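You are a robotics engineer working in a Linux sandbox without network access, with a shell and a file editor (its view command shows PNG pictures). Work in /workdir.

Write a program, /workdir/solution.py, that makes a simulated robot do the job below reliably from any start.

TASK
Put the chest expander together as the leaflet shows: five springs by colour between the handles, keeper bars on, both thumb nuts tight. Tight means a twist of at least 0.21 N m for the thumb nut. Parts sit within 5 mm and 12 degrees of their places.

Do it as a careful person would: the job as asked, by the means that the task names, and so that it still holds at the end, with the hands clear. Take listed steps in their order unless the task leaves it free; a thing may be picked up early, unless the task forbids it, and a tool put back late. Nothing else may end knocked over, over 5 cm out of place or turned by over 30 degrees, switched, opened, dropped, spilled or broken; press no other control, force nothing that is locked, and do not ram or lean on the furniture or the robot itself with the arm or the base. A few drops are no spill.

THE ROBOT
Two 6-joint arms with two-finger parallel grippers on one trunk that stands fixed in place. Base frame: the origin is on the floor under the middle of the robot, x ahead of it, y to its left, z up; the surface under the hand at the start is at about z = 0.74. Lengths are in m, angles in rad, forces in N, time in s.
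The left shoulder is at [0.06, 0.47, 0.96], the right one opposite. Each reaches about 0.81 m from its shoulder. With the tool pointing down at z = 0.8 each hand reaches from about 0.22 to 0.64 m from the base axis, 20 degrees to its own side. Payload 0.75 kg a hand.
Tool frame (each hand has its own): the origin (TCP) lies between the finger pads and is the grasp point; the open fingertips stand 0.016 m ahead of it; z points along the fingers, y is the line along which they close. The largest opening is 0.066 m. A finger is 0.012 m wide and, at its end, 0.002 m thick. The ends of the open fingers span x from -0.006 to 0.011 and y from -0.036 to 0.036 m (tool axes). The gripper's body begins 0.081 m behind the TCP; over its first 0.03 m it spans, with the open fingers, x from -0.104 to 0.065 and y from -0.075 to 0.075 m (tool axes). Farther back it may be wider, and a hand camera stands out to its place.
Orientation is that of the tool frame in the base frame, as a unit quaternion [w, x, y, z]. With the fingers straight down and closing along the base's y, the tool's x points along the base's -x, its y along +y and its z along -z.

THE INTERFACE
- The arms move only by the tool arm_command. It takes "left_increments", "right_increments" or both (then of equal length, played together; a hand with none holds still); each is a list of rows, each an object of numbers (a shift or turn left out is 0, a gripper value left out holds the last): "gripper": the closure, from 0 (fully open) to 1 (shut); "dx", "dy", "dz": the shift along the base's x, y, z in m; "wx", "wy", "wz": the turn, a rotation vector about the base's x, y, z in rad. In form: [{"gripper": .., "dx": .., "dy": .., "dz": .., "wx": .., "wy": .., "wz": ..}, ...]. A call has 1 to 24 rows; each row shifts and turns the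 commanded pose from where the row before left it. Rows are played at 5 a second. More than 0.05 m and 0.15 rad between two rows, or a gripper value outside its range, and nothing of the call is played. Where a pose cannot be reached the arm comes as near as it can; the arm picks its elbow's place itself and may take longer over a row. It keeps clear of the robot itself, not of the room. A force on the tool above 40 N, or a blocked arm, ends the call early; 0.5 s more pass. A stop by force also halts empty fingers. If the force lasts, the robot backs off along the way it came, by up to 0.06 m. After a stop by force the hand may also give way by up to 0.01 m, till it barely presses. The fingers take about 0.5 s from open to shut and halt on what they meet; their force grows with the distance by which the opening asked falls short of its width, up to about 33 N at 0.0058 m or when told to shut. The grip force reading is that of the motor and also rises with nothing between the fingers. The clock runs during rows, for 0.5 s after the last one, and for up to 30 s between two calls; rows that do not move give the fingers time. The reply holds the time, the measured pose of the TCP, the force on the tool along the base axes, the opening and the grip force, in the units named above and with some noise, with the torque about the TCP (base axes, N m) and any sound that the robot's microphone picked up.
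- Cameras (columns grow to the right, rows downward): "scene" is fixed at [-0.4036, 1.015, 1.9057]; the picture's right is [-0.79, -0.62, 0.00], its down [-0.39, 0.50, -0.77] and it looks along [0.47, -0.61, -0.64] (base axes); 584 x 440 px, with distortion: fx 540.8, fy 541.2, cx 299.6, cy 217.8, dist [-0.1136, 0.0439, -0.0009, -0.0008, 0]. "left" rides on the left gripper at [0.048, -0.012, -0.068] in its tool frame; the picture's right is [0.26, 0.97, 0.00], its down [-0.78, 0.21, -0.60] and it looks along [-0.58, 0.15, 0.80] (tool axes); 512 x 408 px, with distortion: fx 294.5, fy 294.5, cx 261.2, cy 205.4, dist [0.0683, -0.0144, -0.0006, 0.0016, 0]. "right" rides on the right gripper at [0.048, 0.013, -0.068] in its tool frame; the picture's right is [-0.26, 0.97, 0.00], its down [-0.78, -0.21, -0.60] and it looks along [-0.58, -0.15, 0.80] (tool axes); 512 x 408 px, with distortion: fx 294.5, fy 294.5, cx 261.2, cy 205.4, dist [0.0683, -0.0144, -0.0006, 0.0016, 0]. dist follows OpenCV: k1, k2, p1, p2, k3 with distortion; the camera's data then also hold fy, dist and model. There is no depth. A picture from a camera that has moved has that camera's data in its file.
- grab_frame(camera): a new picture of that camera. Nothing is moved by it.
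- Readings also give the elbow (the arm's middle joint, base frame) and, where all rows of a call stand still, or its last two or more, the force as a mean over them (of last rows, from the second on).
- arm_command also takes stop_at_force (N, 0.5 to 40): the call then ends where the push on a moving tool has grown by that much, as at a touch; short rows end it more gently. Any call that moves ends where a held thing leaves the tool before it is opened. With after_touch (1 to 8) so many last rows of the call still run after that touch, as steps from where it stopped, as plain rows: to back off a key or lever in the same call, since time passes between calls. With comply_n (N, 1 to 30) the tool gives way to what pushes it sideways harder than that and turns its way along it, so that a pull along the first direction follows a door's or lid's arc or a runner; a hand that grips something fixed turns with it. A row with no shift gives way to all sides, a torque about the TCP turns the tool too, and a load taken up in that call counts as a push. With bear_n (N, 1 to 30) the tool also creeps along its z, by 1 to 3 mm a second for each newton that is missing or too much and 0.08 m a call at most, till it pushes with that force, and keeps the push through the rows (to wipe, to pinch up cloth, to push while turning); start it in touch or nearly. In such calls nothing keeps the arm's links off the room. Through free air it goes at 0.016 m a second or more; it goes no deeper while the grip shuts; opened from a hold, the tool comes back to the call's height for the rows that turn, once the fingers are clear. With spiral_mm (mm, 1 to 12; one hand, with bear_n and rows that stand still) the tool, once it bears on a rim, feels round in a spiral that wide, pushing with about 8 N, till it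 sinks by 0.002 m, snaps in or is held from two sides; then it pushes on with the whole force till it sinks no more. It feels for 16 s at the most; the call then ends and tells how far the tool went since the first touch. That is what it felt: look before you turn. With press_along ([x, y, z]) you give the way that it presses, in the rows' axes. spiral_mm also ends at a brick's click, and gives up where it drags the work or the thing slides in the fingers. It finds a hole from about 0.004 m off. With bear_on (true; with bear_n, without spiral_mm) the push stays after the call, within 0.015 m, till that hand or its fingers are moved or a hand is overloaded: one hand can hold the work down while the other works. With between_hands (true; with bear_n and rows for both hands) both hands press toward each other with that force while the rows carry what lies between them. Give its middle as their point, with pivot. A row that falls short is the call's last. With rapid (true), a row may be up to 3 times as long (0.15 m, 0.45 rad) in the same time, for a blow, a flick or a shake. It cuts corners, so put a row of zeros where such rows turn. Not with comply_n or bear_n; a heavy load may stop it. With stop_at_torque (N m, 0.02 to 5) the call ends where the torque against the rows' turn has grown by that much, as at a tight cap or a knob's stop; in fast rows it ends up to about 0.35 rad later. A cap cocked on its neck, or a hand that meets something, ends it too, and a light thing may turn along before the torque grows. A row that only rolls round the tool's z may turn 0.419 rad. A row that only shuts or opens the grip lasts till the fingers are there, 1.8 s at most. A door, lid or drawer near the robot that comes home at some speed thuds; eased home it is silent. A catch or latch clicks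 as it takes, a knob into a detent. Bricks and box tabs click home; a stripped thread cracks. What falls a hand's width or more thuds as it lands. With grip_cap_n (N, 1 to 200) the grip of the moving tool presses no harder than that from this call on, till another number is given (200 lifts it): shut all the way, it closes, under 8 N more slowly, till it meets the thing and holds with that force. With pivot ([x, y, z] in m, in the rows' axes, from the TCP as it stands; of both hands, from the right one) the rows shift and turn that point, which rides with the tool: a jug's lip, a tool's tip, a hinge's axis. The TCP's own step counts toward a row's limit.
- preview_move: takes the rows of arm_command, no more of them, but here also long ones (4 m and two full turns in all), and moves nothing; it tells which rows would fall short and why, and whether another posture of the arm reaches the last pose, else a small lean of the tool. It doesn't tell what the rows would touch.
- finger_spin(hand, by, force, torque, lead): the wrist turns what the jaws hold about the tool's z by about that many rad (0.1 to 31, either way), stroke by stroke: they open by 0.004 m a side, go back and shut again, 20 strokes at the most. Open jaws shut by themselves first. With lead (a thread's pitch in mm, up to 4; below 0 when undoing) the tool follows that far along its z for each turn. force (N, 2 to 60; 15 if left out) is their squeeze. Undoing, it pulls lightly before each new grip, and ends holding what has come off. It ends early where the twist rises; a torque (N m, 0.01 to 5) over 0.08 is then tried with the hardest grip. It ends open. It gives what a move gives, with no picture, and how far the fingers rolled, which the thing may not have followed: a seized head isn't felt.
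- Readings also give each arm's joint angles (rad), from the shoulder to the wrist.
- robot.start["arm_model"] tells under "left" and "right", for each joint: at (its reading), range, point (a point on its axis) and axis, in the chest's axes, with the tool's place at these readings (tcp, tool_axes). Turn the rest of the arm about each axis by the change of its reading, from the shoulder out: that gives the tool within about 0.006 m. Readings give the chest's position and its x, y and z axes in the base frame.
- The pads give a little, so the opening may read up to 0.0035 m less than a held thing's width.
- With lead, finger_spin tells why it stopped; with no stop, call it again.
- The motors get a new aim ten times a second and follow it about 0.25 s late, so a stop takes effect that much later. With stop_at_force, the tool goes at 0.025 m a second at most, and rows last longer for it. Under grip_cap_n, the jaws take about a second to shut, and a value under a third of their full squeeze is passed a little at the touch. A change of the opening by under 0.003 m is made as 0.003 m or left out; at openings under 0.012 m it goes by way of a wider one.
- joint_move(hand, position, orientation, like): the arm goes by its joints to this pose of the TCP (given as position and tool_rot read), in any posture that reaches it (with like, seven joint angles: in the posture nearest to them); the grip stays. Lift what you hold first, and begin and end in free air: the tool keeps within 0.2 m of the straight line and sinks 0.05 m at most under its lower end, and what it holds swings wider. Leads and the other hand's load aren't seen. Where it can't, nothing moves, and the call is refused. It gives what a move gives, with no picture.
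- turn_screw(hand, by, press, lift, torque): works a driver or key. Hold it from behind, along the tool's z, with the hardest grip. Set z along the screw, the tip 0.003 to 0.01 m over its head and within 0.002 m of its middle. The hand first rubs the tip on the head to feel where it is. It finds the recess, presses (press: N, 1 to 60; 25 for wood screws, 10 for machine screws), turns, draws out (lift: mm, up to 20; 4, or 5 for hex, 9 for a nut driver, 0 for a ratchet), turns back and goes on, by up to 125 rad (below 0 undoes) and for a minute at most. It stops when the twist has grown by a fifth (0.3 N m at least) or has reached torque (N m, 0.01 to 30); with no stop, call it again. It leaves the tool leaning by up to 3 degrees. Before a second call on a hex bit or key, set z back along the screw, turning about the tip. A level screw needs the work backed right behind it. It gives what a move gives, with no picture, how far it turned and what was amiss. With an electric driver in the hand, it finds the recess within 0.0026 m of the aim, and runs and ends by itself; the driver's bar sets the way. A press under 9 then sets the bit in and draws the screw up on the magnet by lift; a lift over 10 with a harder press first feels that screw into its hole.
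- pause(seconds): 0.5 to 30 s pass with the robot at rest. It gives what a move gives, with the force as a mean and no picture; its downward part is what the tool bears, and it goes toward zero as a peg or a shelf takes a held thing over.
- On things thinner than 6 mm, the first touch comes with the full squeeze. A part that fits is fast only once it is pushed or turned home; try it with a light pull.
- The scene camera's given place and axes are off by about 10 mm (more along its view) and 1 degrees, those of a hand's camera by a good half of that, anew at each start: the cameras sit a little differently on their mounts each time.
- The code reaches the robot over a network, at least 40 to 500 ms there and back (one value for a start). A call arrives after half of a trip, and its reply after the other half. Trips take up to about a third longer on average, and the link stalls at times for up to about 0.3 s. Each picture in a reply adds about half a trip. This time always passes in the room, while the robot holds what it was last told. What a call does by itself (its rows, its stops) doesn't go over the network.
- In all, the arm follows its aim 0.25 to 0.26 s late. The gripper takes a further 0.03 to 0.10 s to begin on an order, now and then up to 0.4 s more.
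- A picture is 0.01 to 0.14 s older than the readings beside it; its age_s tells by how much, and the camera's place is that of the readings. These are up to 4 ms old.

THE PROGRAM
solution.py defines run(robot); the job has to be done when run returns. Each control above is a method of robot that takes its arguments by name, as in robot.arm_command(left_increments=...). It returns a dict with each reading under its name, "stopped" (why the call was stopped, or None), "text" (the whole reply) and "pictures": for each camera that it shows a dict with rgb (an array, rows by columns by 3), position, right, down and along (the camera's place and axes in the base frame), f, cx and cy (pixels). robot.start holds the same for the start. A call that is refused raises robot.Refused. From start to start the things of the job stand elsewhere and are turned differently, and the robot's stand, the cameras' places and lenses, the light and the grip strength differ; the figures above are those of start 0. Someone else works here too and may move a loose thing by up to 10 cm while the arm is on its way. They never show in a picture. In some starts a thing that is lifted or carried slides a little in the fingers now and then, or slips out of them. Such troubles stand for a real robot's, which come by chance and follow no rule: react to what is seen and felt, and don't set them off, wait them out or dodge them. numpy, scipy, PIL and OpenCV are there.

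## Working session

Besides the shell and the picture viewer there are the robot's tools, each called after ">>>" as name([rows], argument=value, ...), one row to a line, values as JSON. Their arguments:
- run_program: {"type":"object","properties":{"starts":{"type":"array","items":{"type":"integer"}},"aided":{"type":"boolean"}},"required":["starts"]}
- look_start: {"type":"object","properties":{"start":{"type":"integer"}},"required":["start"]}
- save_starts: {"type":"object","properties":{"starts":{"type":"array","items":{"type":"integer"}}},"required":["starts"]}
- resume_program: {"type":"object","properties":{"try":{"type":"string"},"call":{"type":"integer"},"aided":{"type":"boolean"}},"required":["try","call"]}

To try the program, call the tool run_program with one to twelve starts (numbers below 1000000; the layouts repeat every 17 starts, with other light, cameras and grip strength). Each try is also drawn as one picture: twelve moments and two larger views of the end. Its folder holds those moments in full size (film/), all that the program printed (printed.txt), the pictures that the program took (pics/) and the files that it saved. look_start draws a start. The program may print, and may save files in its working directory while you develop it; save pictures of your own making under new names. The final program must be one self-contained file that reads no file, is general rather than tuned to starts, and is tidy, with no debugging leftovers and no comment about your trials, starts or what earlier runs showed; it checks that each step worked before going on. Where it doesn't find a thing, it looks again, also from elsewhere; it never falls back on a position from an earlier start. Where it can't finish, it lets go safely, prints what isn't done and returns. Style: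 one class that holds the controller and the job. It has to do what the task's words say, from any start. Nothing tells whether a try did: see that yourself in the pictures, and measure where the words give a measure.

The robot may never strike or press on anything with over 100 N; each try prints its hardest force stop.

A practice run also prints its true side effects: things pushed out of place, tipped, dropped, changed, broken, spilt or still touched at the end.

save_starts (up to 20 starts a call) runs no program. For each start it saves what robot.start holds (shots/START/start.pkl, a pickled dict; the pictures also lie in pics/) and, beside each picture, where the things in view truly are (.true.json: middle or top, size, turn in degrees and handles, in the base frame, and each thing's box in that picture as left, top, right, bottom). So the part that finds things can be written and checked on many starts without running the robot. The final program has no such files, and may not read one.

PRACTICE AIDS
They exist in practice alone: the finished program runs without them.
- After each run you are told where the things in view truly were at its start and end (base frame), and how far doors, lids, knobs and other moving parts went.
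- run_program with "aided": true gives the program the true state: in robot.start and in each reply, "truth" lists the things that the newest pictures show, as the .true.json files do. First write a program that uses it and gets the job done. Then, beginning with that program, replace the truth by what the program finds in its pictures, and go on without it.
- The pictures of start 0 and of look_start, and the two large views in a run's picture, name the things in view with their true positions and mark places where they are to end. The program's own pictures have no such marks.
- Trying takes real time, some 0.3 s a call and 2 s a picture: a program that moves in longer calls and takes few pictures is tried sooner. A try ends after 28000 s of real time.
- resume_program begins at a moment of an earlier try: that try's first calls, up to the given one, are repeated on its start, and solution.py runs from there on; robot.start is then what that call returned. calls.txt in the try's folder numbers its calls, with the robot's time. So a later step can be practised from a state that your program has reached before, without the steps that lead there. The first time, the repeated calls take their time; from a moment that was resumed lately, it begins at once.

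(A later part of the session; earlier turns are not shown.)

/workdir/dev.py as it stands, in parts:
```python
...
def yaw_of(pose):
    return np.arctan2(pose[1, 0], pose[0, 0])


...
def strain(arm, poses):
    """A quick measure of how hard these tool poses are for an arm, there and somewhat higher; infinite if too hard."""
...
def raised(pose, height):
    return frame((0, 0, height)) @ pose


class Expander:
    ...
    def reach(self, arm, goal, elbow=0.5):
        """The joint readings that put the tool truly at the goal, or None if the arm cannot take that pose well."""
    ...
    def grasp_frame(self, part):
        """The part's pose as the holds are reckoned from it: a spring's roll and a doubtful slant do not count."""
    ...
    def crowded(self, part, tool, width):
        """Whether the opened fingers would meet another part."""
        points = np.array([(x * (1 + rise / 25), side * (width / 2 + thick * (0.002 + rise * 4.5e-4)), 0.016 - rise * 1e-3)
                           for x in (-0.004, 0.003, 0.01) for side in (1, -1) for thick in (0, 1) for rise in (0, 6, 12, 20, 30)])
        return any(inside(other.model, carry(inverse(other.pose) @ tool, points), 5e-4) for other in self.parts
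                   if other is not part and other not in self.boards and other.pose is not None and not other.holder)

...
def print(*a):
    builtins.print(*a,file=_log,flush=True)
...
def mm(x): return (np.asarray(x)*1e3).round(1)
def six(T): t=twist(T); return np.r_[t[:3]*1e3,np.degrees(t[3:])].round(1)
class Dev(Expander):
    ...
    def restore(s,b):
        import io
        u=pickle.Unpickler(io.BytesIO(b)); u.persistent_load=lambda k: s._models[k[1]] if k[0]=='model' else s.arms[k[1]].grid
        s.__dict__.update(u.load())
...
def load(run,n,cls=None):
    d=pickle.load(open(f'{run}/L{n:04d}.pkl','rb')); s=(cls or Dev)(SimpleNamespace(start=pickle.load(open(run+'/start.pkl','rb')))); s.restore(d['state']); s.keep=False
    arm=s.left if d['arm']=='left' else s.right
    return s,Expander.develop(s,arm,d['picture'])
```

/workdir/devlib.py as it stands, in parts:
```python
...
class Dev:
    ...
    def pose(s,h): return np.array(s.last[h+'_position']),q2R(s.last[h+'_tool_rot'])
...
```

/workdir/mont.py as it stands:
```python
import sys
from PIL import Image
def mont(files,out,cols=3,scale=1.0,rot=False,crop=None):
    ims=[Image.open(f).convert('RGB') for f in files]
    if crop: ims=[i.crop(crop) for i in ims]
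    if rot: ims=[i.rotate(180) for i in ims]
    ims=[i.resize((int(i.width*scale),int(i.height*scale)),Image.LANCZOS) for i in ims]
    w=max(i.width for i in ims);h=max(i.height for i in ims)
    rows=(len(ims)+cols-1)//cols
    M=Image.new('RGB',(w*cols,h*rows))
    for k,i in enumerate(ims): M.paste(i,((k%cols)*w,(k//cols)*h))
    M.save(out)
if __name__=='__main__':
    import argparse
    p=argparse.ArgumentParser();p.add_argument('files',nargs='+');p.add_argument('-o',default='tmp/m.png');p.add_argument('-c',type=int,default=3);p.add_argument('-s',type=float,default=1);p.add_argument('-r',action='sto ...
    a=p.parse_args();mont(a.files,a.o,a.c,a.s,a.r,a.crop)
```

```bash
cd /workdir; for k in 1 2 3 5 6 7 8 9 10 11 12; do echo "== $k"; grep -v "^   L" runs/022_start$k/log.txt | grep -B1 -E "STOP|Trouble: [^s]|SOUND" | grep -v "^--" | grep -v "STEP\|MARK" | cut -c1-110 | sed 's/; the commanded.*//; s/stopped in //' | uniq | head -32; done
```

```text
== 1
809 take thumb nut 0.7 [ 2.9  0.4 22.4] [399.8 200.7 740.2  -0.   -0.  -91.3] t 1049 wall 1648
  STOP 811 row 10 (left hand): the torque grew by the amount asked
893 gripped thumb nut 25.9 [ 0.5 -1.5  0.1  0.2  0.2  0.1]
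  STOP 894 row 4 (right hand): the held thing left the tool
Next: putting on the right thumb nut
Trouble: it has been moved
Next: putting on the right thumb nut
Trouble: it is not where it was
1028 stroke thumb nut [ 7.9  0.7 -0. ] [[ 4.1 -0.5 -2.3]] -2.908 0.0256 0.18
  STOP 1031 row 12 (right hand): the arm was blocked (hand on something outside)
1048 take thumb nut 0.9 [ 6.1  3.  30.9] [400.1 -64.4 740.4  -0.7   0.1  97.4] t 1384 wall 2581
Trouble: the fingers do not get to it
1092 take thumb nut -0.1 [ 0.9 -0.  22. ] [396.7 -64.5 740.4  -0.7   0.1  96.5] t 1444 wall 2808
  STOP 1094 row 19 (right hand): the torque grew by the amount asked
== 2
496 inspected keeper bar [np.False_, np.True_, np.True_, np.True_, np.True_]
Trouble: a spring is off its pegs
741 take thumb nut 1.5 [ 2.2  0.2 22.4] [420.6 142.4 740.1  -0.   -0.1 -91.4] t 1099 wall 1613
  STOP 743 row 5 (left hand): the torque grew by the amount asked
753 take thumb nut 0.3 [ 0.5  4.6 25.1] [418.8 143.2 740.1  -0.   -0.1 -91.2] t 1114 wall 1661
Trouble: the fingers do not get to it
772 gripped handle 24.5 [ 0.4 -0.5 -1.1 -0.5 -0.2  0. ]
  STOP 781 row 10 (left hand): the arm was blocked (hand on something outside)
787 take thumb nut 1.7 [ 2.2  2.3 19.1] [415.4 142.1 740.1  -0.   -0.  -90.4] t 1156 wall 1797
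  STOP 789 row 3 (left hand): the torque grew by the amount asked
1160 take thumb nut 1.3 [ 3.1 -0.4 21.6] [ 408.5 -133.4  740.1   -0.2    0.2   97.4] t 1705 wall 3206
  STOP 1162 row 9 (right hand): the torque grew by the amount asked
== 3
Next: fetching the right thumb nut
Trouble: it has been moved
Next: fetching the right thumb nut
Trouble: it has been moved
279 over red spring [ 1.8  0.9 40.3  1.1  0.9 43.3] [ -0.6  -3.1   0.3 -13.9   0.3   0.1]
Trouble: a handle cannot be made out
609 sits keeper bar [  1.6  -1.9   3.9   1.7   1.2 179.9] False 0.8
Trouble: it does not lie on its pegs
878 stroke thumb nut [ 4.9 -0.1  0. ] [[ 5.3 -1.4 -0.4]] -2.887 0.0252 0.088
Trouble: a thumb nut cannot be made out
937 take thumb nut 0.2 [ 2.8 -0.7 20.8] [322.   63.7 740.1  -0.2   0.2 -92. ] t 1172 wall 1789
  STOP 939 row 14 (left hand): the torque grew by the amount asked
952 take thumb nut 0.4 [ 4.4  1.7 26.5] [314.1  65.7 740.1  -0.2   0.2 -90.5] t 1191 wall 1865
Trouble: the fingers do not get to it
986 take thumb nut 0.4 [ 3.6  1.9 25.5] [313.5  64.2 740.1  -0.2   0.3 -90.6] t 1228 wall 1988
Trouble: the fingers do not get to it
1023 take thumb nut -0.0 [ 8.3  1.9 21.1] [314.2  64.9 740.1  -0.2   0.3 -90.5] t 1271 wall 2121
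Trouble: the fingers do not get to it
1057 take thumb nut 0.0 [ 2.8  1.3 24.4] [315.2  64.2 740.1  -0.2   0.3 -90.6] t 1312 wall 2235
  STOP 1059 row 2 (left hand): the torque grew by the amount asked
1341 take thumb nut 1.0 [ 1.9 -0.4 21.8] [ 302.7 -195.9  740.9   -0.     0.5   89.4] t 1700 wall 3410
  STOP 1343 row 5 (right hand): the torque grew by the amount asked
== 5
Next: spring 3 (red spring)
Trouble: it has been moved
370 over blue spring [ 3.2 -9.3 -0.7  1.3 -6.3 36.6] [ -2.5  -2.7   2.7 -10.6   8.2   1.4]
Trouble: the handles have shifted
536 gripped yellow spring 12.7 [ 0.6  0.3 -0.7 -0.3  0.4 -0.1]
  STOP 539 row 12 (right hand): the held thing left the tool
830 take thumb nut 6.8 [ 4.5 -4.7 25.8] [308.8 127.7 740.   -0.1   0.1 -86.3] t 992 wall 1124
Trouble: the fingers do not get to it
928 take thumb nut 1.1 [ 3.6 -0.1 19.7] [305.  130.9 740.   -0.1   0.1 -89.5] t 1159 wall 1765
  STOP 930 row 13 (left hand): the torque grew by the amount asked
943 take thumb nut 0.1 [ 7.4  2.6 23.8] [300.9 133.3 740.   -0.1   0.1 -88.5] t 1176 wall 1828
Trouble: the fingers do not get to it
978 take thumb nut 0.9 [ 8.7 -2.8 17.1] [302.8 132.5 740.   -0.1   0.1 -88. ] t 1214 wall 1932
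Trouble: the fingers do not get to it
1016 take thumb nut 0.6 [ 4.7  2.4 22.2] [303.4 132.8 740.   -0.1   0.1 -88. ] t 1259 wall 2075
  STOP 1018 row 3 (left hand): the torque grew by the amount asked
1098 gripped thumb nut 26.7 [-1.2 -0.1 -0.5  0.2 -0.3 -0.2]
  STOP 1099 row 4 (right hand): the held thing left the tool
1258 take thumb nut 0.3 [ 3.2  0.4 22.1] [ 313.7 -121.6  740.     0.     0.5   93.2] t 1590 wall 3171
  STOP 1261 row 15 (right hand): the torque grew by the amount asked
1278 drawn thumb nut [309.7 118.8 746.5  -2.5  -4.2 -85.1] [[2.6 0.5 0.7]] [0.1, 6.5, 12.8] [-4.6, -11.0, 1.0]
  STOP 1303 row 3 (right hand): the held thing left the tool
== 6
Next: fetching the right keeper bar
Trouble: it is not where it was
Next: fetching the right keeper bar
Trouble: the fingers do not get to it
Next: fetching the right keeper bar
Trouble: the fingers do not get to it
Next: fetching the right keeper bar
Trouble: the fingers do not get to it
Next: fetching the right keeper bar
Trouble: it has been moved
915 take thumb nut 0.5 [ 1.7 -1.1 22.4] [450.  157.6 739.9  -0.1  -0.1 -90.8] t 1171 wall 1730
  STOP 917 row 9 (left hand): the torque grew by the amount asked
1119 skew thumb nut -7.8 -4.4 [ 7.7  0.4 20.1]
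  STOP 1132 row 3 (left hand): the held thing left the tool
1150 square thumb nut -6.0 2.2 3.6 False
Trouble: it does not get tight
1181 take thumb nut -1.2 [ 3.6 12.5 19.2] [432.3 121.4 740.1  -0.1  -0.1 -85.4] t 1494 wall 2519
Trouble: the fingers do not get to it
1199 gripped handle 24.6 [-0.2  0.2 -0.4 -0.4 -0.4 -0.1]
  STOP 1209 row 10 (left hand): the arm was blocked (hand on something outside)
1218 take thumb nut 2.8 [ 1.5 -0.9 14. ] [423.3 130.  740.1  -0.2  -0.1 -85.9] t 1541 wall 2704
Trouble: the fingers do not get to it
Next: tightening the left thumb nut
Trouble: it has been moved
1238 gripped handle 24.6 [-0.5  0.5 -0.4 -0.2 -0.4 -0.1]
Trouble: a thumb nut cannot be made out
1269 gripped handle 24.6 [-0.6 -0.6 -0.5 -0.   0.   0.1]
  STOP 1277 row 9 (left hand): the arm was blocked (hand on something outside)
  STOP 1281 row 2 (left hand): the held thing left the tool
1316 take thumb nut 0.4 [ 3.   3.5 17. ] [480.1 109.7 740.   -0.2  -0.  -60.7] t 1660 wall 2982
Trouble: the fingers do not get to it
1353 take thumb nut -0.3 [ 0.2  2.2 21.4] [478.2 109.1 740.   -0.2  -0.  -61.1] t 1705 wall 3099
== 7
733 take thumb nut 1.0 [ 2.5 -0.6 22.3] [309.1 179.6 740.    0.    0.1 -93. ] t 975 wall 1624
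  STOP 735 row 14 (left hand): the torque grew by the amount asked
745 take thumb nut 0.5 [ 6.1  1.4 25.6] [305.4 179.8 740.   -0.    0.1 -92.9] t 991 wall 1682
Trouble: the fingers do not get to it
780 take thumb nut 0.4 [ 3.4  0.5 21.9] [306.3 182.4 740.    0.    0.1 -92.5] t 1029 wall 1818
  STOP 782 row 9 (left hand): the held thing left the tool
805 skew thumb nut 2.5 -3.0 [ 2.9  0.4 19.7]
Trouble: a thumb nut cannot be made out
848 take thumb nut 0.5 [ 2.6  1.8 20.7] [320.8 177.  740.    0.    0.1 -92.7] t 1106 wall 2050
  STOP 850 row 3 (left hand): the torque grew by the amount asked
884 skew thumb nut -1.0 0.7 [ 1.8  0.2 22.1]
  STOP 917 row 3 (left hand): the held thing left the tool
1018 take thumb nut 6.4 [ 5.3 -7.5 23.4] [314.3 -80.  739.8  -0.9   0.7  85.2] t 1313 wall 2596
Trouble: the fingers do not get to it
1113 take thumb nut 1.5 [ 4.8 -0.5 20.9] [307.8 -78.8 739.9  -0.8   0.6  84.4] t 1477 wall 3206
  STOP 1116 row 13 (right hand): the torque grew by the amount asked
1129 take thumb nut 0.7 [ 7.7 -3.5 19. ] [309.9 -79.6 739.9  -0.8   0.6  84.4] t 1498 wall 3283
Trouble: the fingers do not get to it
1161 take thumb nut 0.3 [ 6.3  1.3 30.1] [309.3 -78.1 739.8  -0.8   0.5  84.1] t 1532 wall 3353
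Trouble: the fingers do not get to it
1195 take thumb nut 0.2 [ 4.3  0.9 22.1] [309.7 -77.5 739.8  -0.8   0.5  84.1] t 1572 wall 3439
  STOP 1197 row 3 (right hand): the torque grew by the amount asked
== 8
168 stopover keeper bar left [360.  16. 740.   0.   0.   0.] 0 0
Trouble: it is not where it was
808 take thumb nut 1.6 [ 1.3 -0.9 22.5] [424.3 149.6 740.3  -0.1   0.  -90.4] t 1321 wall 1773
  STOP 810 row 12 (left hand): the torque grew by the amount asked
1069 take thumb nut -0.6 [ 2.7 -1.7 21.4] [ 412.3 -111.9  741.3   -2.5    2.4   92.8] t 1765 wall 2823
  STOP 1072 row 14 (right hand): the torque grew by the amount asked
== 9
Next: the second handle
Trouble: it has been moved
206 gripped keeper bar 19.2 [ 0.1 -1.  -1.2  0.2  0.4  0. ]
  STOP 209 row 1 (right hand): the held thing left the tool
232 gripped keeper bar 19.2 [-0.1 -0.2  1.6 -0.5 -0.1 -0. ]
  STOP 233 row 4 (right hand): the held thing left the tool
Trouble: a thumb nut is not to be seen
== 10
78 gripped handle 23.3 [-0.3 -0.4  0.   0.  -0.3  0.2]
  STOP 80 row 1 (left hand): the held thing left the tool
Next: the second handle
Trouble: it has been moved
Next: the second handle
Trouble: it has been moved
290 over red spring [-4.1 -7.6  9.1  0.4 -4.  48.5] [-0.9  2.8  0.8  9.6 10.  -3.7]
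Trouble: the handles have shifted
669 gripped thumb nut 26.9 [-0.3  0.3  0.2  0.4  0.3  0.1]
  STOP 670 row 4 (left hand): the held thing left the tool
880 take thumb nut 1.2 [ 2.1  0.2 20.7] [397.7 222.9 739.8   0.   -0.2 -85.2] t 1314 wall 1815
  STOP 883 row 11 (left hand): the torque grew by the amount asked
990 take thumb nut 1.1 [ 7.8 -1.3 17.5] [400.  219.2 739.8   0.1  -0.2 -86.4] t 1459 wall 2162
Trouble: the fingers do not get to it
1087 take thumb nut 6.4 [ 0.9 -6.4 28.6] [419.6 -25.4 740.   -0.7   0.3  92.9] t 1602 wall 2455
Trouble: the fingers do not get to it
1122 take thumb nut 6.3 [ 2.4 -4.9 27.3] [419.1 -24.3 740.4  -0.6   0.2  92.8] t 1646 wall 2575
Trouble: the fingers do not get to it
1224 take thumb nut -0.4 [ 3.1  0.1 20.7] [410.9 -30.5 740.5  -0.6   0.2  92.7] t 1827 wall 3285
  STOP 1227 row 14 (right hand): the torque grew by the amount asked
== 11
Next: the second handle
Trouble: it has been moved
821 take thumb nut 1.5 [ 2.6  0.2 20.3] [489.3 140.2 740.1  -0.   -0.  -93.3] t 1193 wall 1725
  STOP 824 row 11 (left hand): the torque grew by the amount asked
834 take thumb nut 0.9 [ 7.6  4.2 30. ] [477.8 140.6 740.1  -0.   -0.  -92.7] t 1211 wall 1790
Trouble: the fingers do not get to it
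871 take thumb nut 1.1 [ 1.3  4.5 31.2] [480.7 138.4 740.1   0.   -0.  -93.3] t 1256 wall 1927
Trouble: the fingers do not get to it
905 take thumb nut 1.4 [ 2.2  2.  23.6] [477.2 139.7 740.1   0.   -0.  -90.7] t 1304 wall 2073
  STOP 907 row 3 (left hand): the torque grew by the amount asked
1150 take thumb nut 6.8 [ 2.1 -9.1 28.3] [ 466.2 -111.5  740.3   -1.4    1.5   87.9] t 1594 wall 2909
Trouble: the fingers do not get to it
1184 take thumb nut 6.3 [ 4.  -7.2 28.3] [ 464.7 -112.3  740.4   -1.4    1.5   88. ] t 1636 wall 3035
Trouble: the fingers do not get to it
1219 take thumb nut 6.0 [-1.5 -7.1 31.1] [ 464.4 -112.8  740.4   -1.4    1.5   88. ] t 1678 wall 3164
Trouble: the fingers do not get to it
1254 take thumb nut 6.0 [ 2.3 -5.6 25.1] [ 464.7 -113.4  740.5   -1.4    1.5   88. ] t 1720 wall 3277
Trouble: the fingers do not get to it
1355 take thumb nut 1.7 [ 1.5 -1.9 21.3] [ 460.1 -117.8  740.6   -1.3    1.5   88. ] t 1892 wall 3989
  STOP 1358 row 23 (right hand): the torque grew by the amount asked
== 12
732 take thumb nut -0.1 [ 2.3 -0.3 22. ] [351.3  42.6 740.1  -0.1   0.  -67.3] t 933 wall 1557
  STOP 735 row 15 (left hand): the held thing left the tool
745 take thumb nut 1.7 [11.3  0.8 31.1] [359.4  32.3 740.2  -0.1   0.  -68.4] t 950 wall 1617
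Trouble: the fingers do not get to it
781 take thumb nut 1.0 [ 4.8 -3.8 28. ] [359.2  33.9 740.1  -0.1   0.  -68.3] t 986 wall 1730
Trouble: the fingers do not get to it
815 take thumb nut 1.0 [ 3.1 -1.  22.6] [358.1  34.2 740.2  -0.1   0.  -68.1] t 1025 wall 1885
  STOP 817 row 11 (left hand): the held thing left the tool
1119 take thumb nut 6.8 [ 3.8 -2.9 27.5] [ 460.7 -196.9  740.7   -0.3    0.3  110.6] t 1335 wall 2564
Trouble: the fingers do not get to it
1220 take thumb nut 1.4 [ 2.7 -0.  20.7] [ 453.2 -197.6  740.6   -0.3    0.3  109.5] t 1498 wall 3136
  STOP 1223 row 23 (right hand): the held thing left the tool
```

```bash
cd /workdir; grep -A12 "^131 stopover" runs/022_start4/log.txt | cut -c1-200; ls runs/022_start4/M_*; cat > t18.py <<'E'
from dev import *
P=builtins.print
d=pickle.load(open('runs/022_start4/M_end.pkl','rb')); s=Dev(SimpleNamespace(start=d['start'])); s.restore(d['state'])
for p in s.parts: P(p.name,six(p.pose))
k=s.left.keeper; arm=s.left
P(arm.offsets,arm.shift)
for h in k.model.holds:
    T=s.grasp_frame(k)@h.pose
    if strain(arm,T)<np.inf or h.tilt in (0,.45): 
        r=[s.reach(arm,raised(T,z),0.3) for z in (0,0.08)]
        P(h.tilt,h.lean,round(yaw_of(T),2),strain(arm,T).round(2),[None if q is None else q.round(2) for q in r],s.crowded(k,T,0.028))
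E
python3 t18.py
```

```text
131 stopover keeper bar left [ 536.  248.  740.   -0.   -0. -120.] 0 -0.28
   L134 l ok ke100/0 *ke95/2
Trouble: the left hand cannot reach [0.63 0.43 0.78]
MARK 134 134 t 201.0
STEP t 201 wall 165
Next: fetching the left keeper bar
Trouble: a keeper bar is out of reach
MARK 134 134 t 201.0
STEP t 201 wall 165
Next: fetching the left keeper bar
Trouble: a keeper bar is out of reach
MARK 134 134 t 201.0
STEP t 201 wall 165
runs/022_start4/M_0.pkl
runs/022_start4/M_131.pkl
runs/022_start4/M_134.pkl
runs/022_start4/M_66.pkl
runs/022_start4/M_94.pkl
runs/022_start4/M_end.pkl
beige board [489.3 434.6 740.3  -0.   -0.1 179.1]
dark board [ 472.7 -256.4  740.1   -0.     0.   170.5]
handle [356.  -22.3 739.8   0.1  -0.   89.9]
handle [355.9 217.4 739.9   0.   -0.  -90.1]
red spring [ 459.7 -342.3  758.5    1.7   30.3  168.2]
blue spring [ 466.  -301.4  759.3    1.1   35.8  168.5]
blue spring [ 486.2 -176.   759.7   -0.3    3.4  170.7]
yellow spring [ 473.3 -259.1  758.7   -0.7    0.1  170.8]
yellow spring [ 479.9 -217.5  759.1   -1.    -3.1  170.7]
keeper bar [549.1 433.6 749.1  -0.1  -0.2 179. ]
keeper bar [622.9 434.8 735.7  39.6   0.1 174.4]
thumb nut [445.8 509.3 749.3  -0.1   2.1  -1.1]
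thumb nut [390.5 508.1 749.5  -0.7  -1.   -0.7]
[-0.02846935  0.00207328 -0.00637899  0.12594841 -0.02456503  0.0262931 ] [-0.00059911  0.0058813   0.00082253]
0 0 -1.59 inf [None, None] False
0 0.15 -1.59 inf [None, None] False
0 -0.15 -1.59 inf [None, None] False
0 0.28 -1.59 inf [None, None] False
0 -0.28 -1.59 inf [None, None] False
0.45 0 -1.79 inf [None, None] False
0.45 0.15 -1.73 inf [None, None] False
0.45 -0.15 -1.85 inf [None, None] False
0.45 0.28 -1.67 inf [None, None] False
0.45 -0.28 -1.9 inf [None, None] False
0 0 1.55 inf [None, None] False
0 0.15 1.55 inf [None, None] False
0 -0.15 1.55 inf [None, None] False
0 0.28 1.55 inf [None, None] False
0 -0.28 1.55 inf [None, None] False
0.45 0 1.76 inf [None, None] False
0.45 0.15 1.82 inf [None, None] False
0.45 -0.15 1.69 inf [None, None] False
0.45 0.28 1.86 inf [None, None] False
0.45 -0.28 1.63 inf [None, None] False
```

View /workdir/runs/022_start4/film.png

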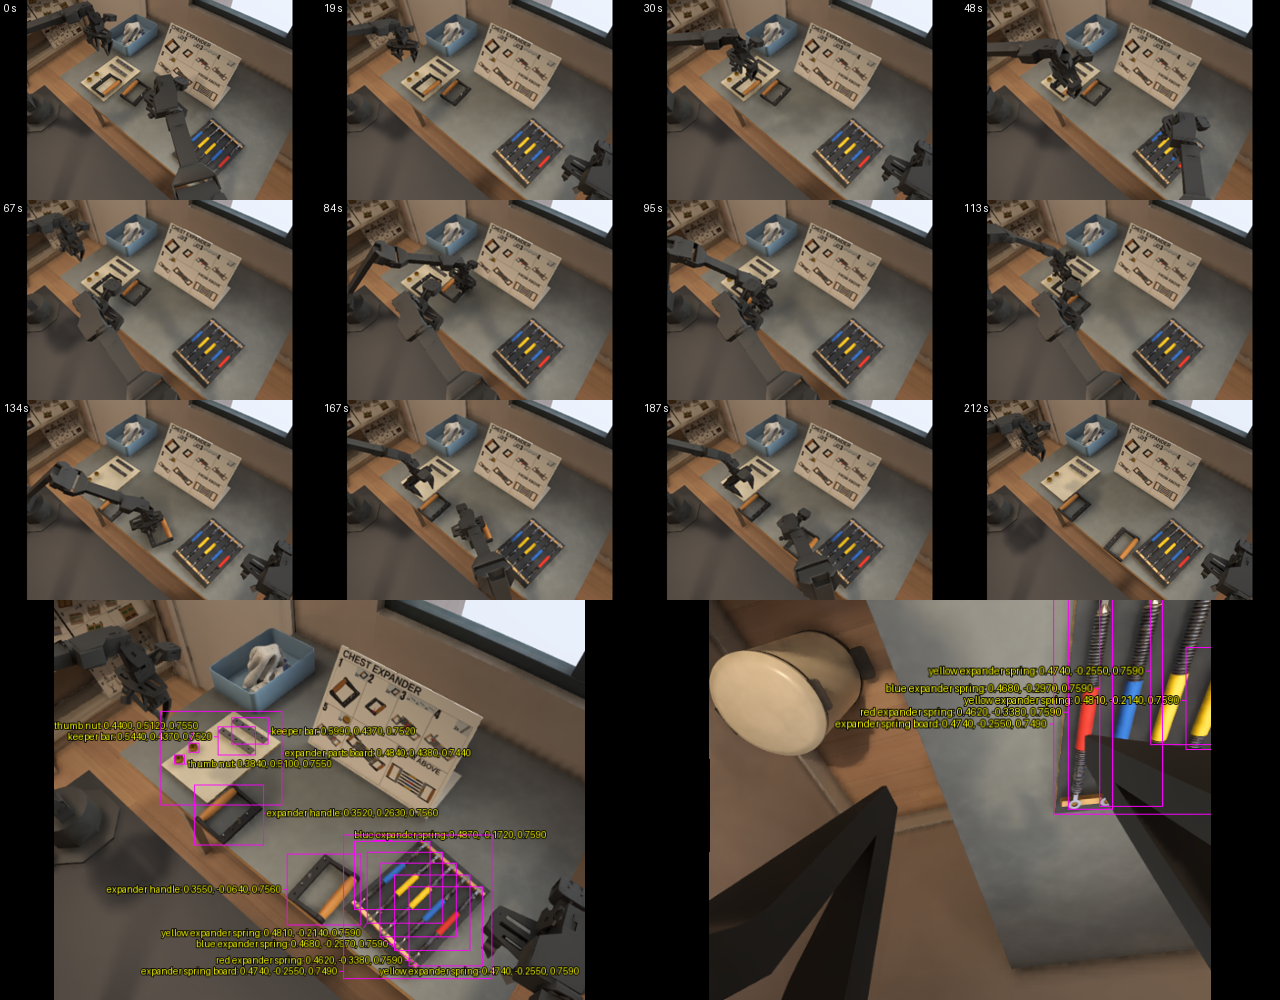

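```bash
cd /workdir; head -22 runs/022_start4/log.txt | cut -c1-220; cat > t19.py <<'E'
import sys,glob
from dev import *
run=sys.argv[1]; s=Dev(SimpleNamespace(start=pickle.load(open(run+'/start.pkl','rb')))); last=None
for f in sorted(glob.glob(run+'/L*.pkl')):
    s.restore(pickle.load(open(f,'rb'))['state'])
    o=[(mm(p.pose[:3,3]),np.degrees(p.pose[2,:2]).round(1),mm(np.sqrt(np.diag(s.doubt)[p.at]))) for p in sorted([p for p in s.keepers if p.pose is not None],key=lambda p:p.pose[0,3])[-1:]]
    if o and (last is None or np.abs(o[0][0]-last).max()>0.8): builtins.print(f[-8:-4],*o[0]); last=o[0][0]
E
python3 t19.py runs/022_start4; python3 mont.py runs/022_start4/L00{07,10,13}.jpg runs/022_start4/L0134.jpg -c 2 -s 1.3
```

```text
MARK 0 0 t 0.0
STEP t 0 wall 1
   L7 l ok *be100/n
   L10 l ok *be100/0 *ha93/n *ha-- *ke98/n *ke97/n *th94/n *th97/n
   L13 l ok *be100/0 *ha91/0 *ha-- *ke99/0 *ke95/0 *th93/0 *th97/0
   L16 l ok *be100/0 *ha97/0 *ha-- *ke98/0 *ke98/0 *th95/0 *th--
   L19 l ok *be100/0 *ha86/0 *ha92/n *ke88/0 *ke66/3 *th94/0 *th94/0
   L22 l ok *be99/0 *ha87/0 *ha91/0 *ke-- *ke-- *th-- *th--
   L25 r ok *da85/n
   L28 r ok *da87/0 *re80/n *bl83/n *bl83/n *ye86/n *ye85/n
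   L31 r ok *da82/0 *re83/0 *bl87/0 *bl88/0 *ye86/0 *ye89/0
   L34 r ok *da94/0 *re88/0 *bl90/0 *bl80/0 *ye90/0 *ye89/0
   L38 r ok *da86/1 *re-- *bl-- *bl77/0 *ye79/0 *ye71/0
   L41 r ok be100/0 *da84/0 *re-- *bl65/2 *bl71/0 *ye71/0 *ye67/0
site [356. 100. 740.   0.   0.  90.]
Next: the first handle
   L44 l ok *ha93/0
   L47 l ok *ha93/0
52 gripped handle 23.2 [-0.5  0.6  0.8 -0.2 -0.3 -0.1]
   L58 l ok *ha93/0
58 held handle 23.2 [ 0.9  0.2 -0.7  0.1  0.   0.1]
60 laid handle [ 0.5 -0.7  2.3 -0.5  0.5 -0. ] [-4.3, 3.9, 1.9]
0013 [602.7 410.5 747.2] [ 0.5 -0.1] [ 7.  21.4  1.7 19.1 18.6 41.5]
0016 [601.4 417.9 747.6] [ 1.  -0.1] [ 4.9 10.5  1.4 17.8 16.9 26.4]
0019 [604.  418.3 747.7] [0.8 0.1] [ 4.3  9.8  0.8 10.7 12.4 22.8]
0022 [622.6 418.3 744.6] [19.4 -1.1] [ 8.3 10.5  3.4 28.  15.8 56.5]
0025 [622.3 417.4 744.7] [19.4 -1.1] [ 8.2 10.5  3.4 28.  15.8 56.3]
0044 [620.8 434.9 745.4] [19.5 -1. ] [ 7.9  4.7  3.4 27.7 15.7 52.3]
0072 [621.5 433.7 745.5] [19.5 -1.2] [ 7.6  4.6  3.4 27.6 15.7 52.3]
0086 [621.4 432.9 745.6] [19.5 -1.2] [ 7.6  4.5  3.4 27.6 15.7 52.3]
```

```bash
cd /workdir; cat > t20.py <<'E'
import glob
from dev import *
P=builtins.print
for run in sorted(glob.glob('runs/022_start*')):
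    mv=[m for m in pickle.load(open(run+'/moves.pkl','rb')) if 'call' in m]
    for i,m in enumerate(mv):
        if m['stopped']:
            h='left' if 'left hand' in m['stopped'] else 'right'; o='right' if h=='left' else 'left'
            I=lambda x: np.rint(np.asarray(x)*1e3).astype(int)
            P(run[9:],m['call'],h[0],m['stopped'].split(': ')[1][:12],'idle dq',I(m[o]['q']-mv[i-1][o]['q']),I(mv[i+1][o]['q']-m[o]['q']),'lead',I(mv[i-1][o]['aim']-mv[i-1][o]['q']),'| F',np.rint(mv[i-1][h]['F']).astype(int),np.rint(m[h]['F']).astype(int))
E
python3 t20.py
```

```text
start1 811 l the torque g idle dq [3 0 0 2 0 0] [  0   0   0  -7 -12   4] lead [ -2  -6 -15  -8  -7  16] | F [ 1 -1  0] [3 0 2]
start1 894 r the held thi idle dq [-1  0  0  0  0 -2] [0 0 0 0 0 0] lead [  4 -26  38  -3 -54 -32] | F [-7  0  2] [-4  0  0]
start1 1031 r the arm was  idle dq [36  0 -6 28 -2  9] [0 1 0 0 0 2] lead [-18  -9   6  34 -24 -36] | F [1 1 0] [-2 -2  0]
start1 1094 r the torque g idle dq [4 0 0 0 0 0] [ 0  0  0  2  1 -2] lead [-8 -4 -5 -3  5 -2] | F [-2 -2 -1] [2 3 1]
start10 80 l the held thi idle dq [0 0 0 0 0 0] [0 0 0 0 0 0] lead [  5 -26  21  -5 -17  21] | F [ 0  0 -6] [-4  0 -2]
start10 670 l the held thi idle dq [0 0 0 2 7 0] [ 0  0 -2  0  0  0] lead [ -5   1 -38   1  19 -13] | F [-3 -1  0] [4 0 0]
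start10 883 l the torque g idle dq [0 0 0 0 0 0] [0 0 0 0 0 0] lead [ -6  11 -16  -7  14   2] | F [ 2 -2  0] [1 1 1]
start10 1227 r the torque g idle dq [ 5  0  0  4  2 -3] [  4   0   2 -14  -9   9] lead [  1  -6   7 -21 -15  -2] | F [-3 -4 -1] [-11 -13  -1]
start11 824 l the torque g idle dq [0 0 0 0 0 0] [ 0  0 -4  0  4  1] lead [ -1 -17 -11  -3  -2   6] | F [ 0 -1  1] [-2  3 -1]
start11 907 l the torque g idle dq [ 0  0  0  0 -2  0] [ 0  2 -1  0  2  0] lead [-1 -2  0  4 -4  2] | F [-6  5  0] [0 2 0]
start11 1358 r the torque g idle dq [ 0  0  0 -2  0 -1] [  3 -17  35 -14 -54   5] lead [  2 -18  33 -23 -64   2] | F [-3 -3  0] [4 4 2]
start12 735 l the held thi idle dq [-18   0   1  -7  -2  -3] [ 2 -2  0 -4  2  3] lead [ -4 -26  -4  -3   3   8] | F [ 0 -1  0] [ 1 -1  0]
start12 817 l the held thi idle dq [-12   0   0  -4  -2   9] [0 0 0 0 0 0] lead [-3 -5  5  0 -2 -1] | F [-7 10  2] [0 1 1]
start12 1223 r the held thi idle dq [ 6  0  0  0 -1 -9] [ -6   0   0  16  -2 -15] lead [ -6   2  -3  19  -7 -19] | F [-1 -2  1] [-3  1  2]
start2 743 l the torque g idle dq [0 0 1 0 0 0] [ 0  0 -1  2  1  0] lead [ -4 -16 -11   3   8   1] | F [ 2 -1 -1] [ 0 -1  0]
start2 781 l the arm was  idle dq [-28   0   0 -37  -9 -31] [ 0 -1  0  0  0  0] lead [-3 -5  3 -1 -1  3] | F [ 1 -1  3] [ 1 -1  3]
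start2 789 l the torque g idle dq [ 3  0  0 -2  0  0] [0 0 0 0 0 0] lead [ 0  1 -2 -4 -2 -5] | F [ 5 -6  0] [ 4 -3  2]
start2 1162 r the torque g idle dq [ 1  0  0  0  0 -3] [ 11   0   7 -40 -15  36] lead [  7  -7  11 -50 -20  47] | F [2 2 0] [-3 -1  1]
start3 939 l the torque g idle dq [ 4  0  0  2 -2  2] [0 0 0 0 4 0] lead [ -5 -10  -7  -2   8   2] | F [ 3 -5  0] [ 1 -1  0]
start3 1059 l the torque g idle dq [ 0  0  1  0 -3  0] [0 0 0 0 0 0] lead [ 1 -3  0 -2 -1  2] | F [0 2 3] [-2  3 -1]
start3 1343 r the torque g idle dq [ 0  0  0  0  0 -4] [  9 -10  26 -33 -45  23] lead [ 11 -18  35 -45 -53  35] | F [-1  0  0] [-1  0  0]
start5 539 r the held thi idle dq [0 0 0 0 0 0] [0 0 0 0 0 0] lead [  8   9 -13   6 -18  -2] | F [ 0  1 -7] [1 3 1]
start5 930 l the torque g idle dq [1 1 0 3 0 2] [ 0  0  0  7  2 -3] lead [ -4 -10   3  18  -4 -21] | F [ 2 -2  0] [-3  4  0]
start5 1018 l the torque g idle dq [0 0 0 0 0 0] [0 0 0 1 0 0] lead [-5  1 -3  3  4  3] | F [-6  9  2] [ 0  1 -1]
start5 1099 r the held thi idle dq [0 0 0 0 0 0] [0 0 0 0 0 0] lead [-13 -20  42  58 -56 -74] | F [ 0 -1  2] [2 0 0]
start5 1261 r the torque g idle dq [-2  0  0  0  0  0] [ -5  -1   5  20 -12 -23] lead [-11  -4   9  35 -24 -34] | F [0 0 0] [-2 -2  0]
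start5 1303 r the held thi idle dq [18  0 -4  9 -7  0] [0 0 0 0 0 2] lead [ 8 -2 -7 15 -8  5] | F [ 4 -2  0] [-2 -3 -2]
start6 917 l the torque g idle dq [ 1  0 -1  0  0  0] [ 0  0  0 -3 -5  0] lead [ -4 -19  -2  -4 -10   9] | F [ 2 -2  0] [ 4 -3  1]
start6 1132 l the held thi idle dq [-3  0  0 -2  1 -7] [ 0  0 -2 -1  0  0] lead [-20  -5   0   0  -2   6] | F [ 6 -7  0] [ 3 -2 -1]
start6 1209 l the arm was  idle dq [  0   0  -2 -22  -5 -49] [0 0 0 0 0 0] lead [ 0 -4 -4 -1  3 -4] | F [ 3 -4  2] [ 1 -1  0]
start6 1277 l the arm was  idle dq [-26   0  -2 -23 -10 -26] [ 0  0 -2  0  0  0] lead [  3  -6  -3 -10  -2  -6] | F [ 3 -2  3] [ 7 -5  2]
start6 1281 l the held thi idle dq [0 0 0 0 1 2] [ 0  0  0  0  0 -2] lead [ 0  0  2 -2 -2  2] | F [ 10 -11  -5] [ 7 -6  0]
start6 1355 l the held thi idle dq [ 8  0  0  5 -2  1] [0 0 0 0 0 0] lead [ 0 -5 -4 -1  1  2] | F [ 9 -8  0] [ 9 -8 -1]
start7 735 l the torque g idle dq [ 0  0  0  0 -2  2] [ 0  0  0 -4 -2  2] lead [  0 -10  -6  -6  -7  15] | F [0 1 0] [ 0  1 -1]
start7 782 l the held thi idle dq [-5  0  0  7  0  4] [0 0 0 0 0 0] lead [ 0 -2 -4 -1 -3  0] | F [ 0 -1  0] [-1  1  1]
start7 850 l the torque g idle dq [0 0 0 2 0 0] [0 0 0 0 0 0] lead [ 0 -2 -2  2 -1 -1] | F [ 2 -2  0] [-3  2  0]
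start7 917 l the held thi idle dq [-10   0   0  -3   5   1] [0 0 0 0 0 0] lead [-12  -1   0   3   8  -1] | F [-2  0 -3] [-1  1 -1]
start7 1116 r the torque g idle dq [ 0  0  0  0 -2  1] [ -6   0   2  14   0 -19] lead [-10  -4   3  16  -9 -22] | F [-1 -2  0] [2 3 1]
start7 1197 r the torque g idle dq [ 0  0  0 -2  0  0] [0 0 0 0 0 2] lead [-2 -7  0 -4 -2  4] | F [-2 -4  1] [0 0 0]
start8 810 l the torque g idle dq [ 1  0  2  0 -5  0] [ 0 -2  3  2 -5  0] lead [ -2 -22   8   0 -17  -1] | F [ 2 -2  0] [ 3 -1 -1]
start8 1072 r the torque g idle dq [2 0 1 0 0 0] [-2  0  0  8  0 -8] lead [ -3  -2  -7   8   4 -32] | F [-3 -4  0] [1 1 0]
start9 209 r the held thi idle dq [ 0  0  0  0 -2  0] [0 0 0 0 0 0] lead [  3  -5  -8  -6 -10  12] | F [ 0 -1 -5] [4 7 1]
start9 233 r the held thi idle dq [ 0  0 -2  0  0  0] [ 0  0  0  0  0 -1] lead [-2  1  0  1 -5 -1] | F [4 7 0] [3 6 0]
```

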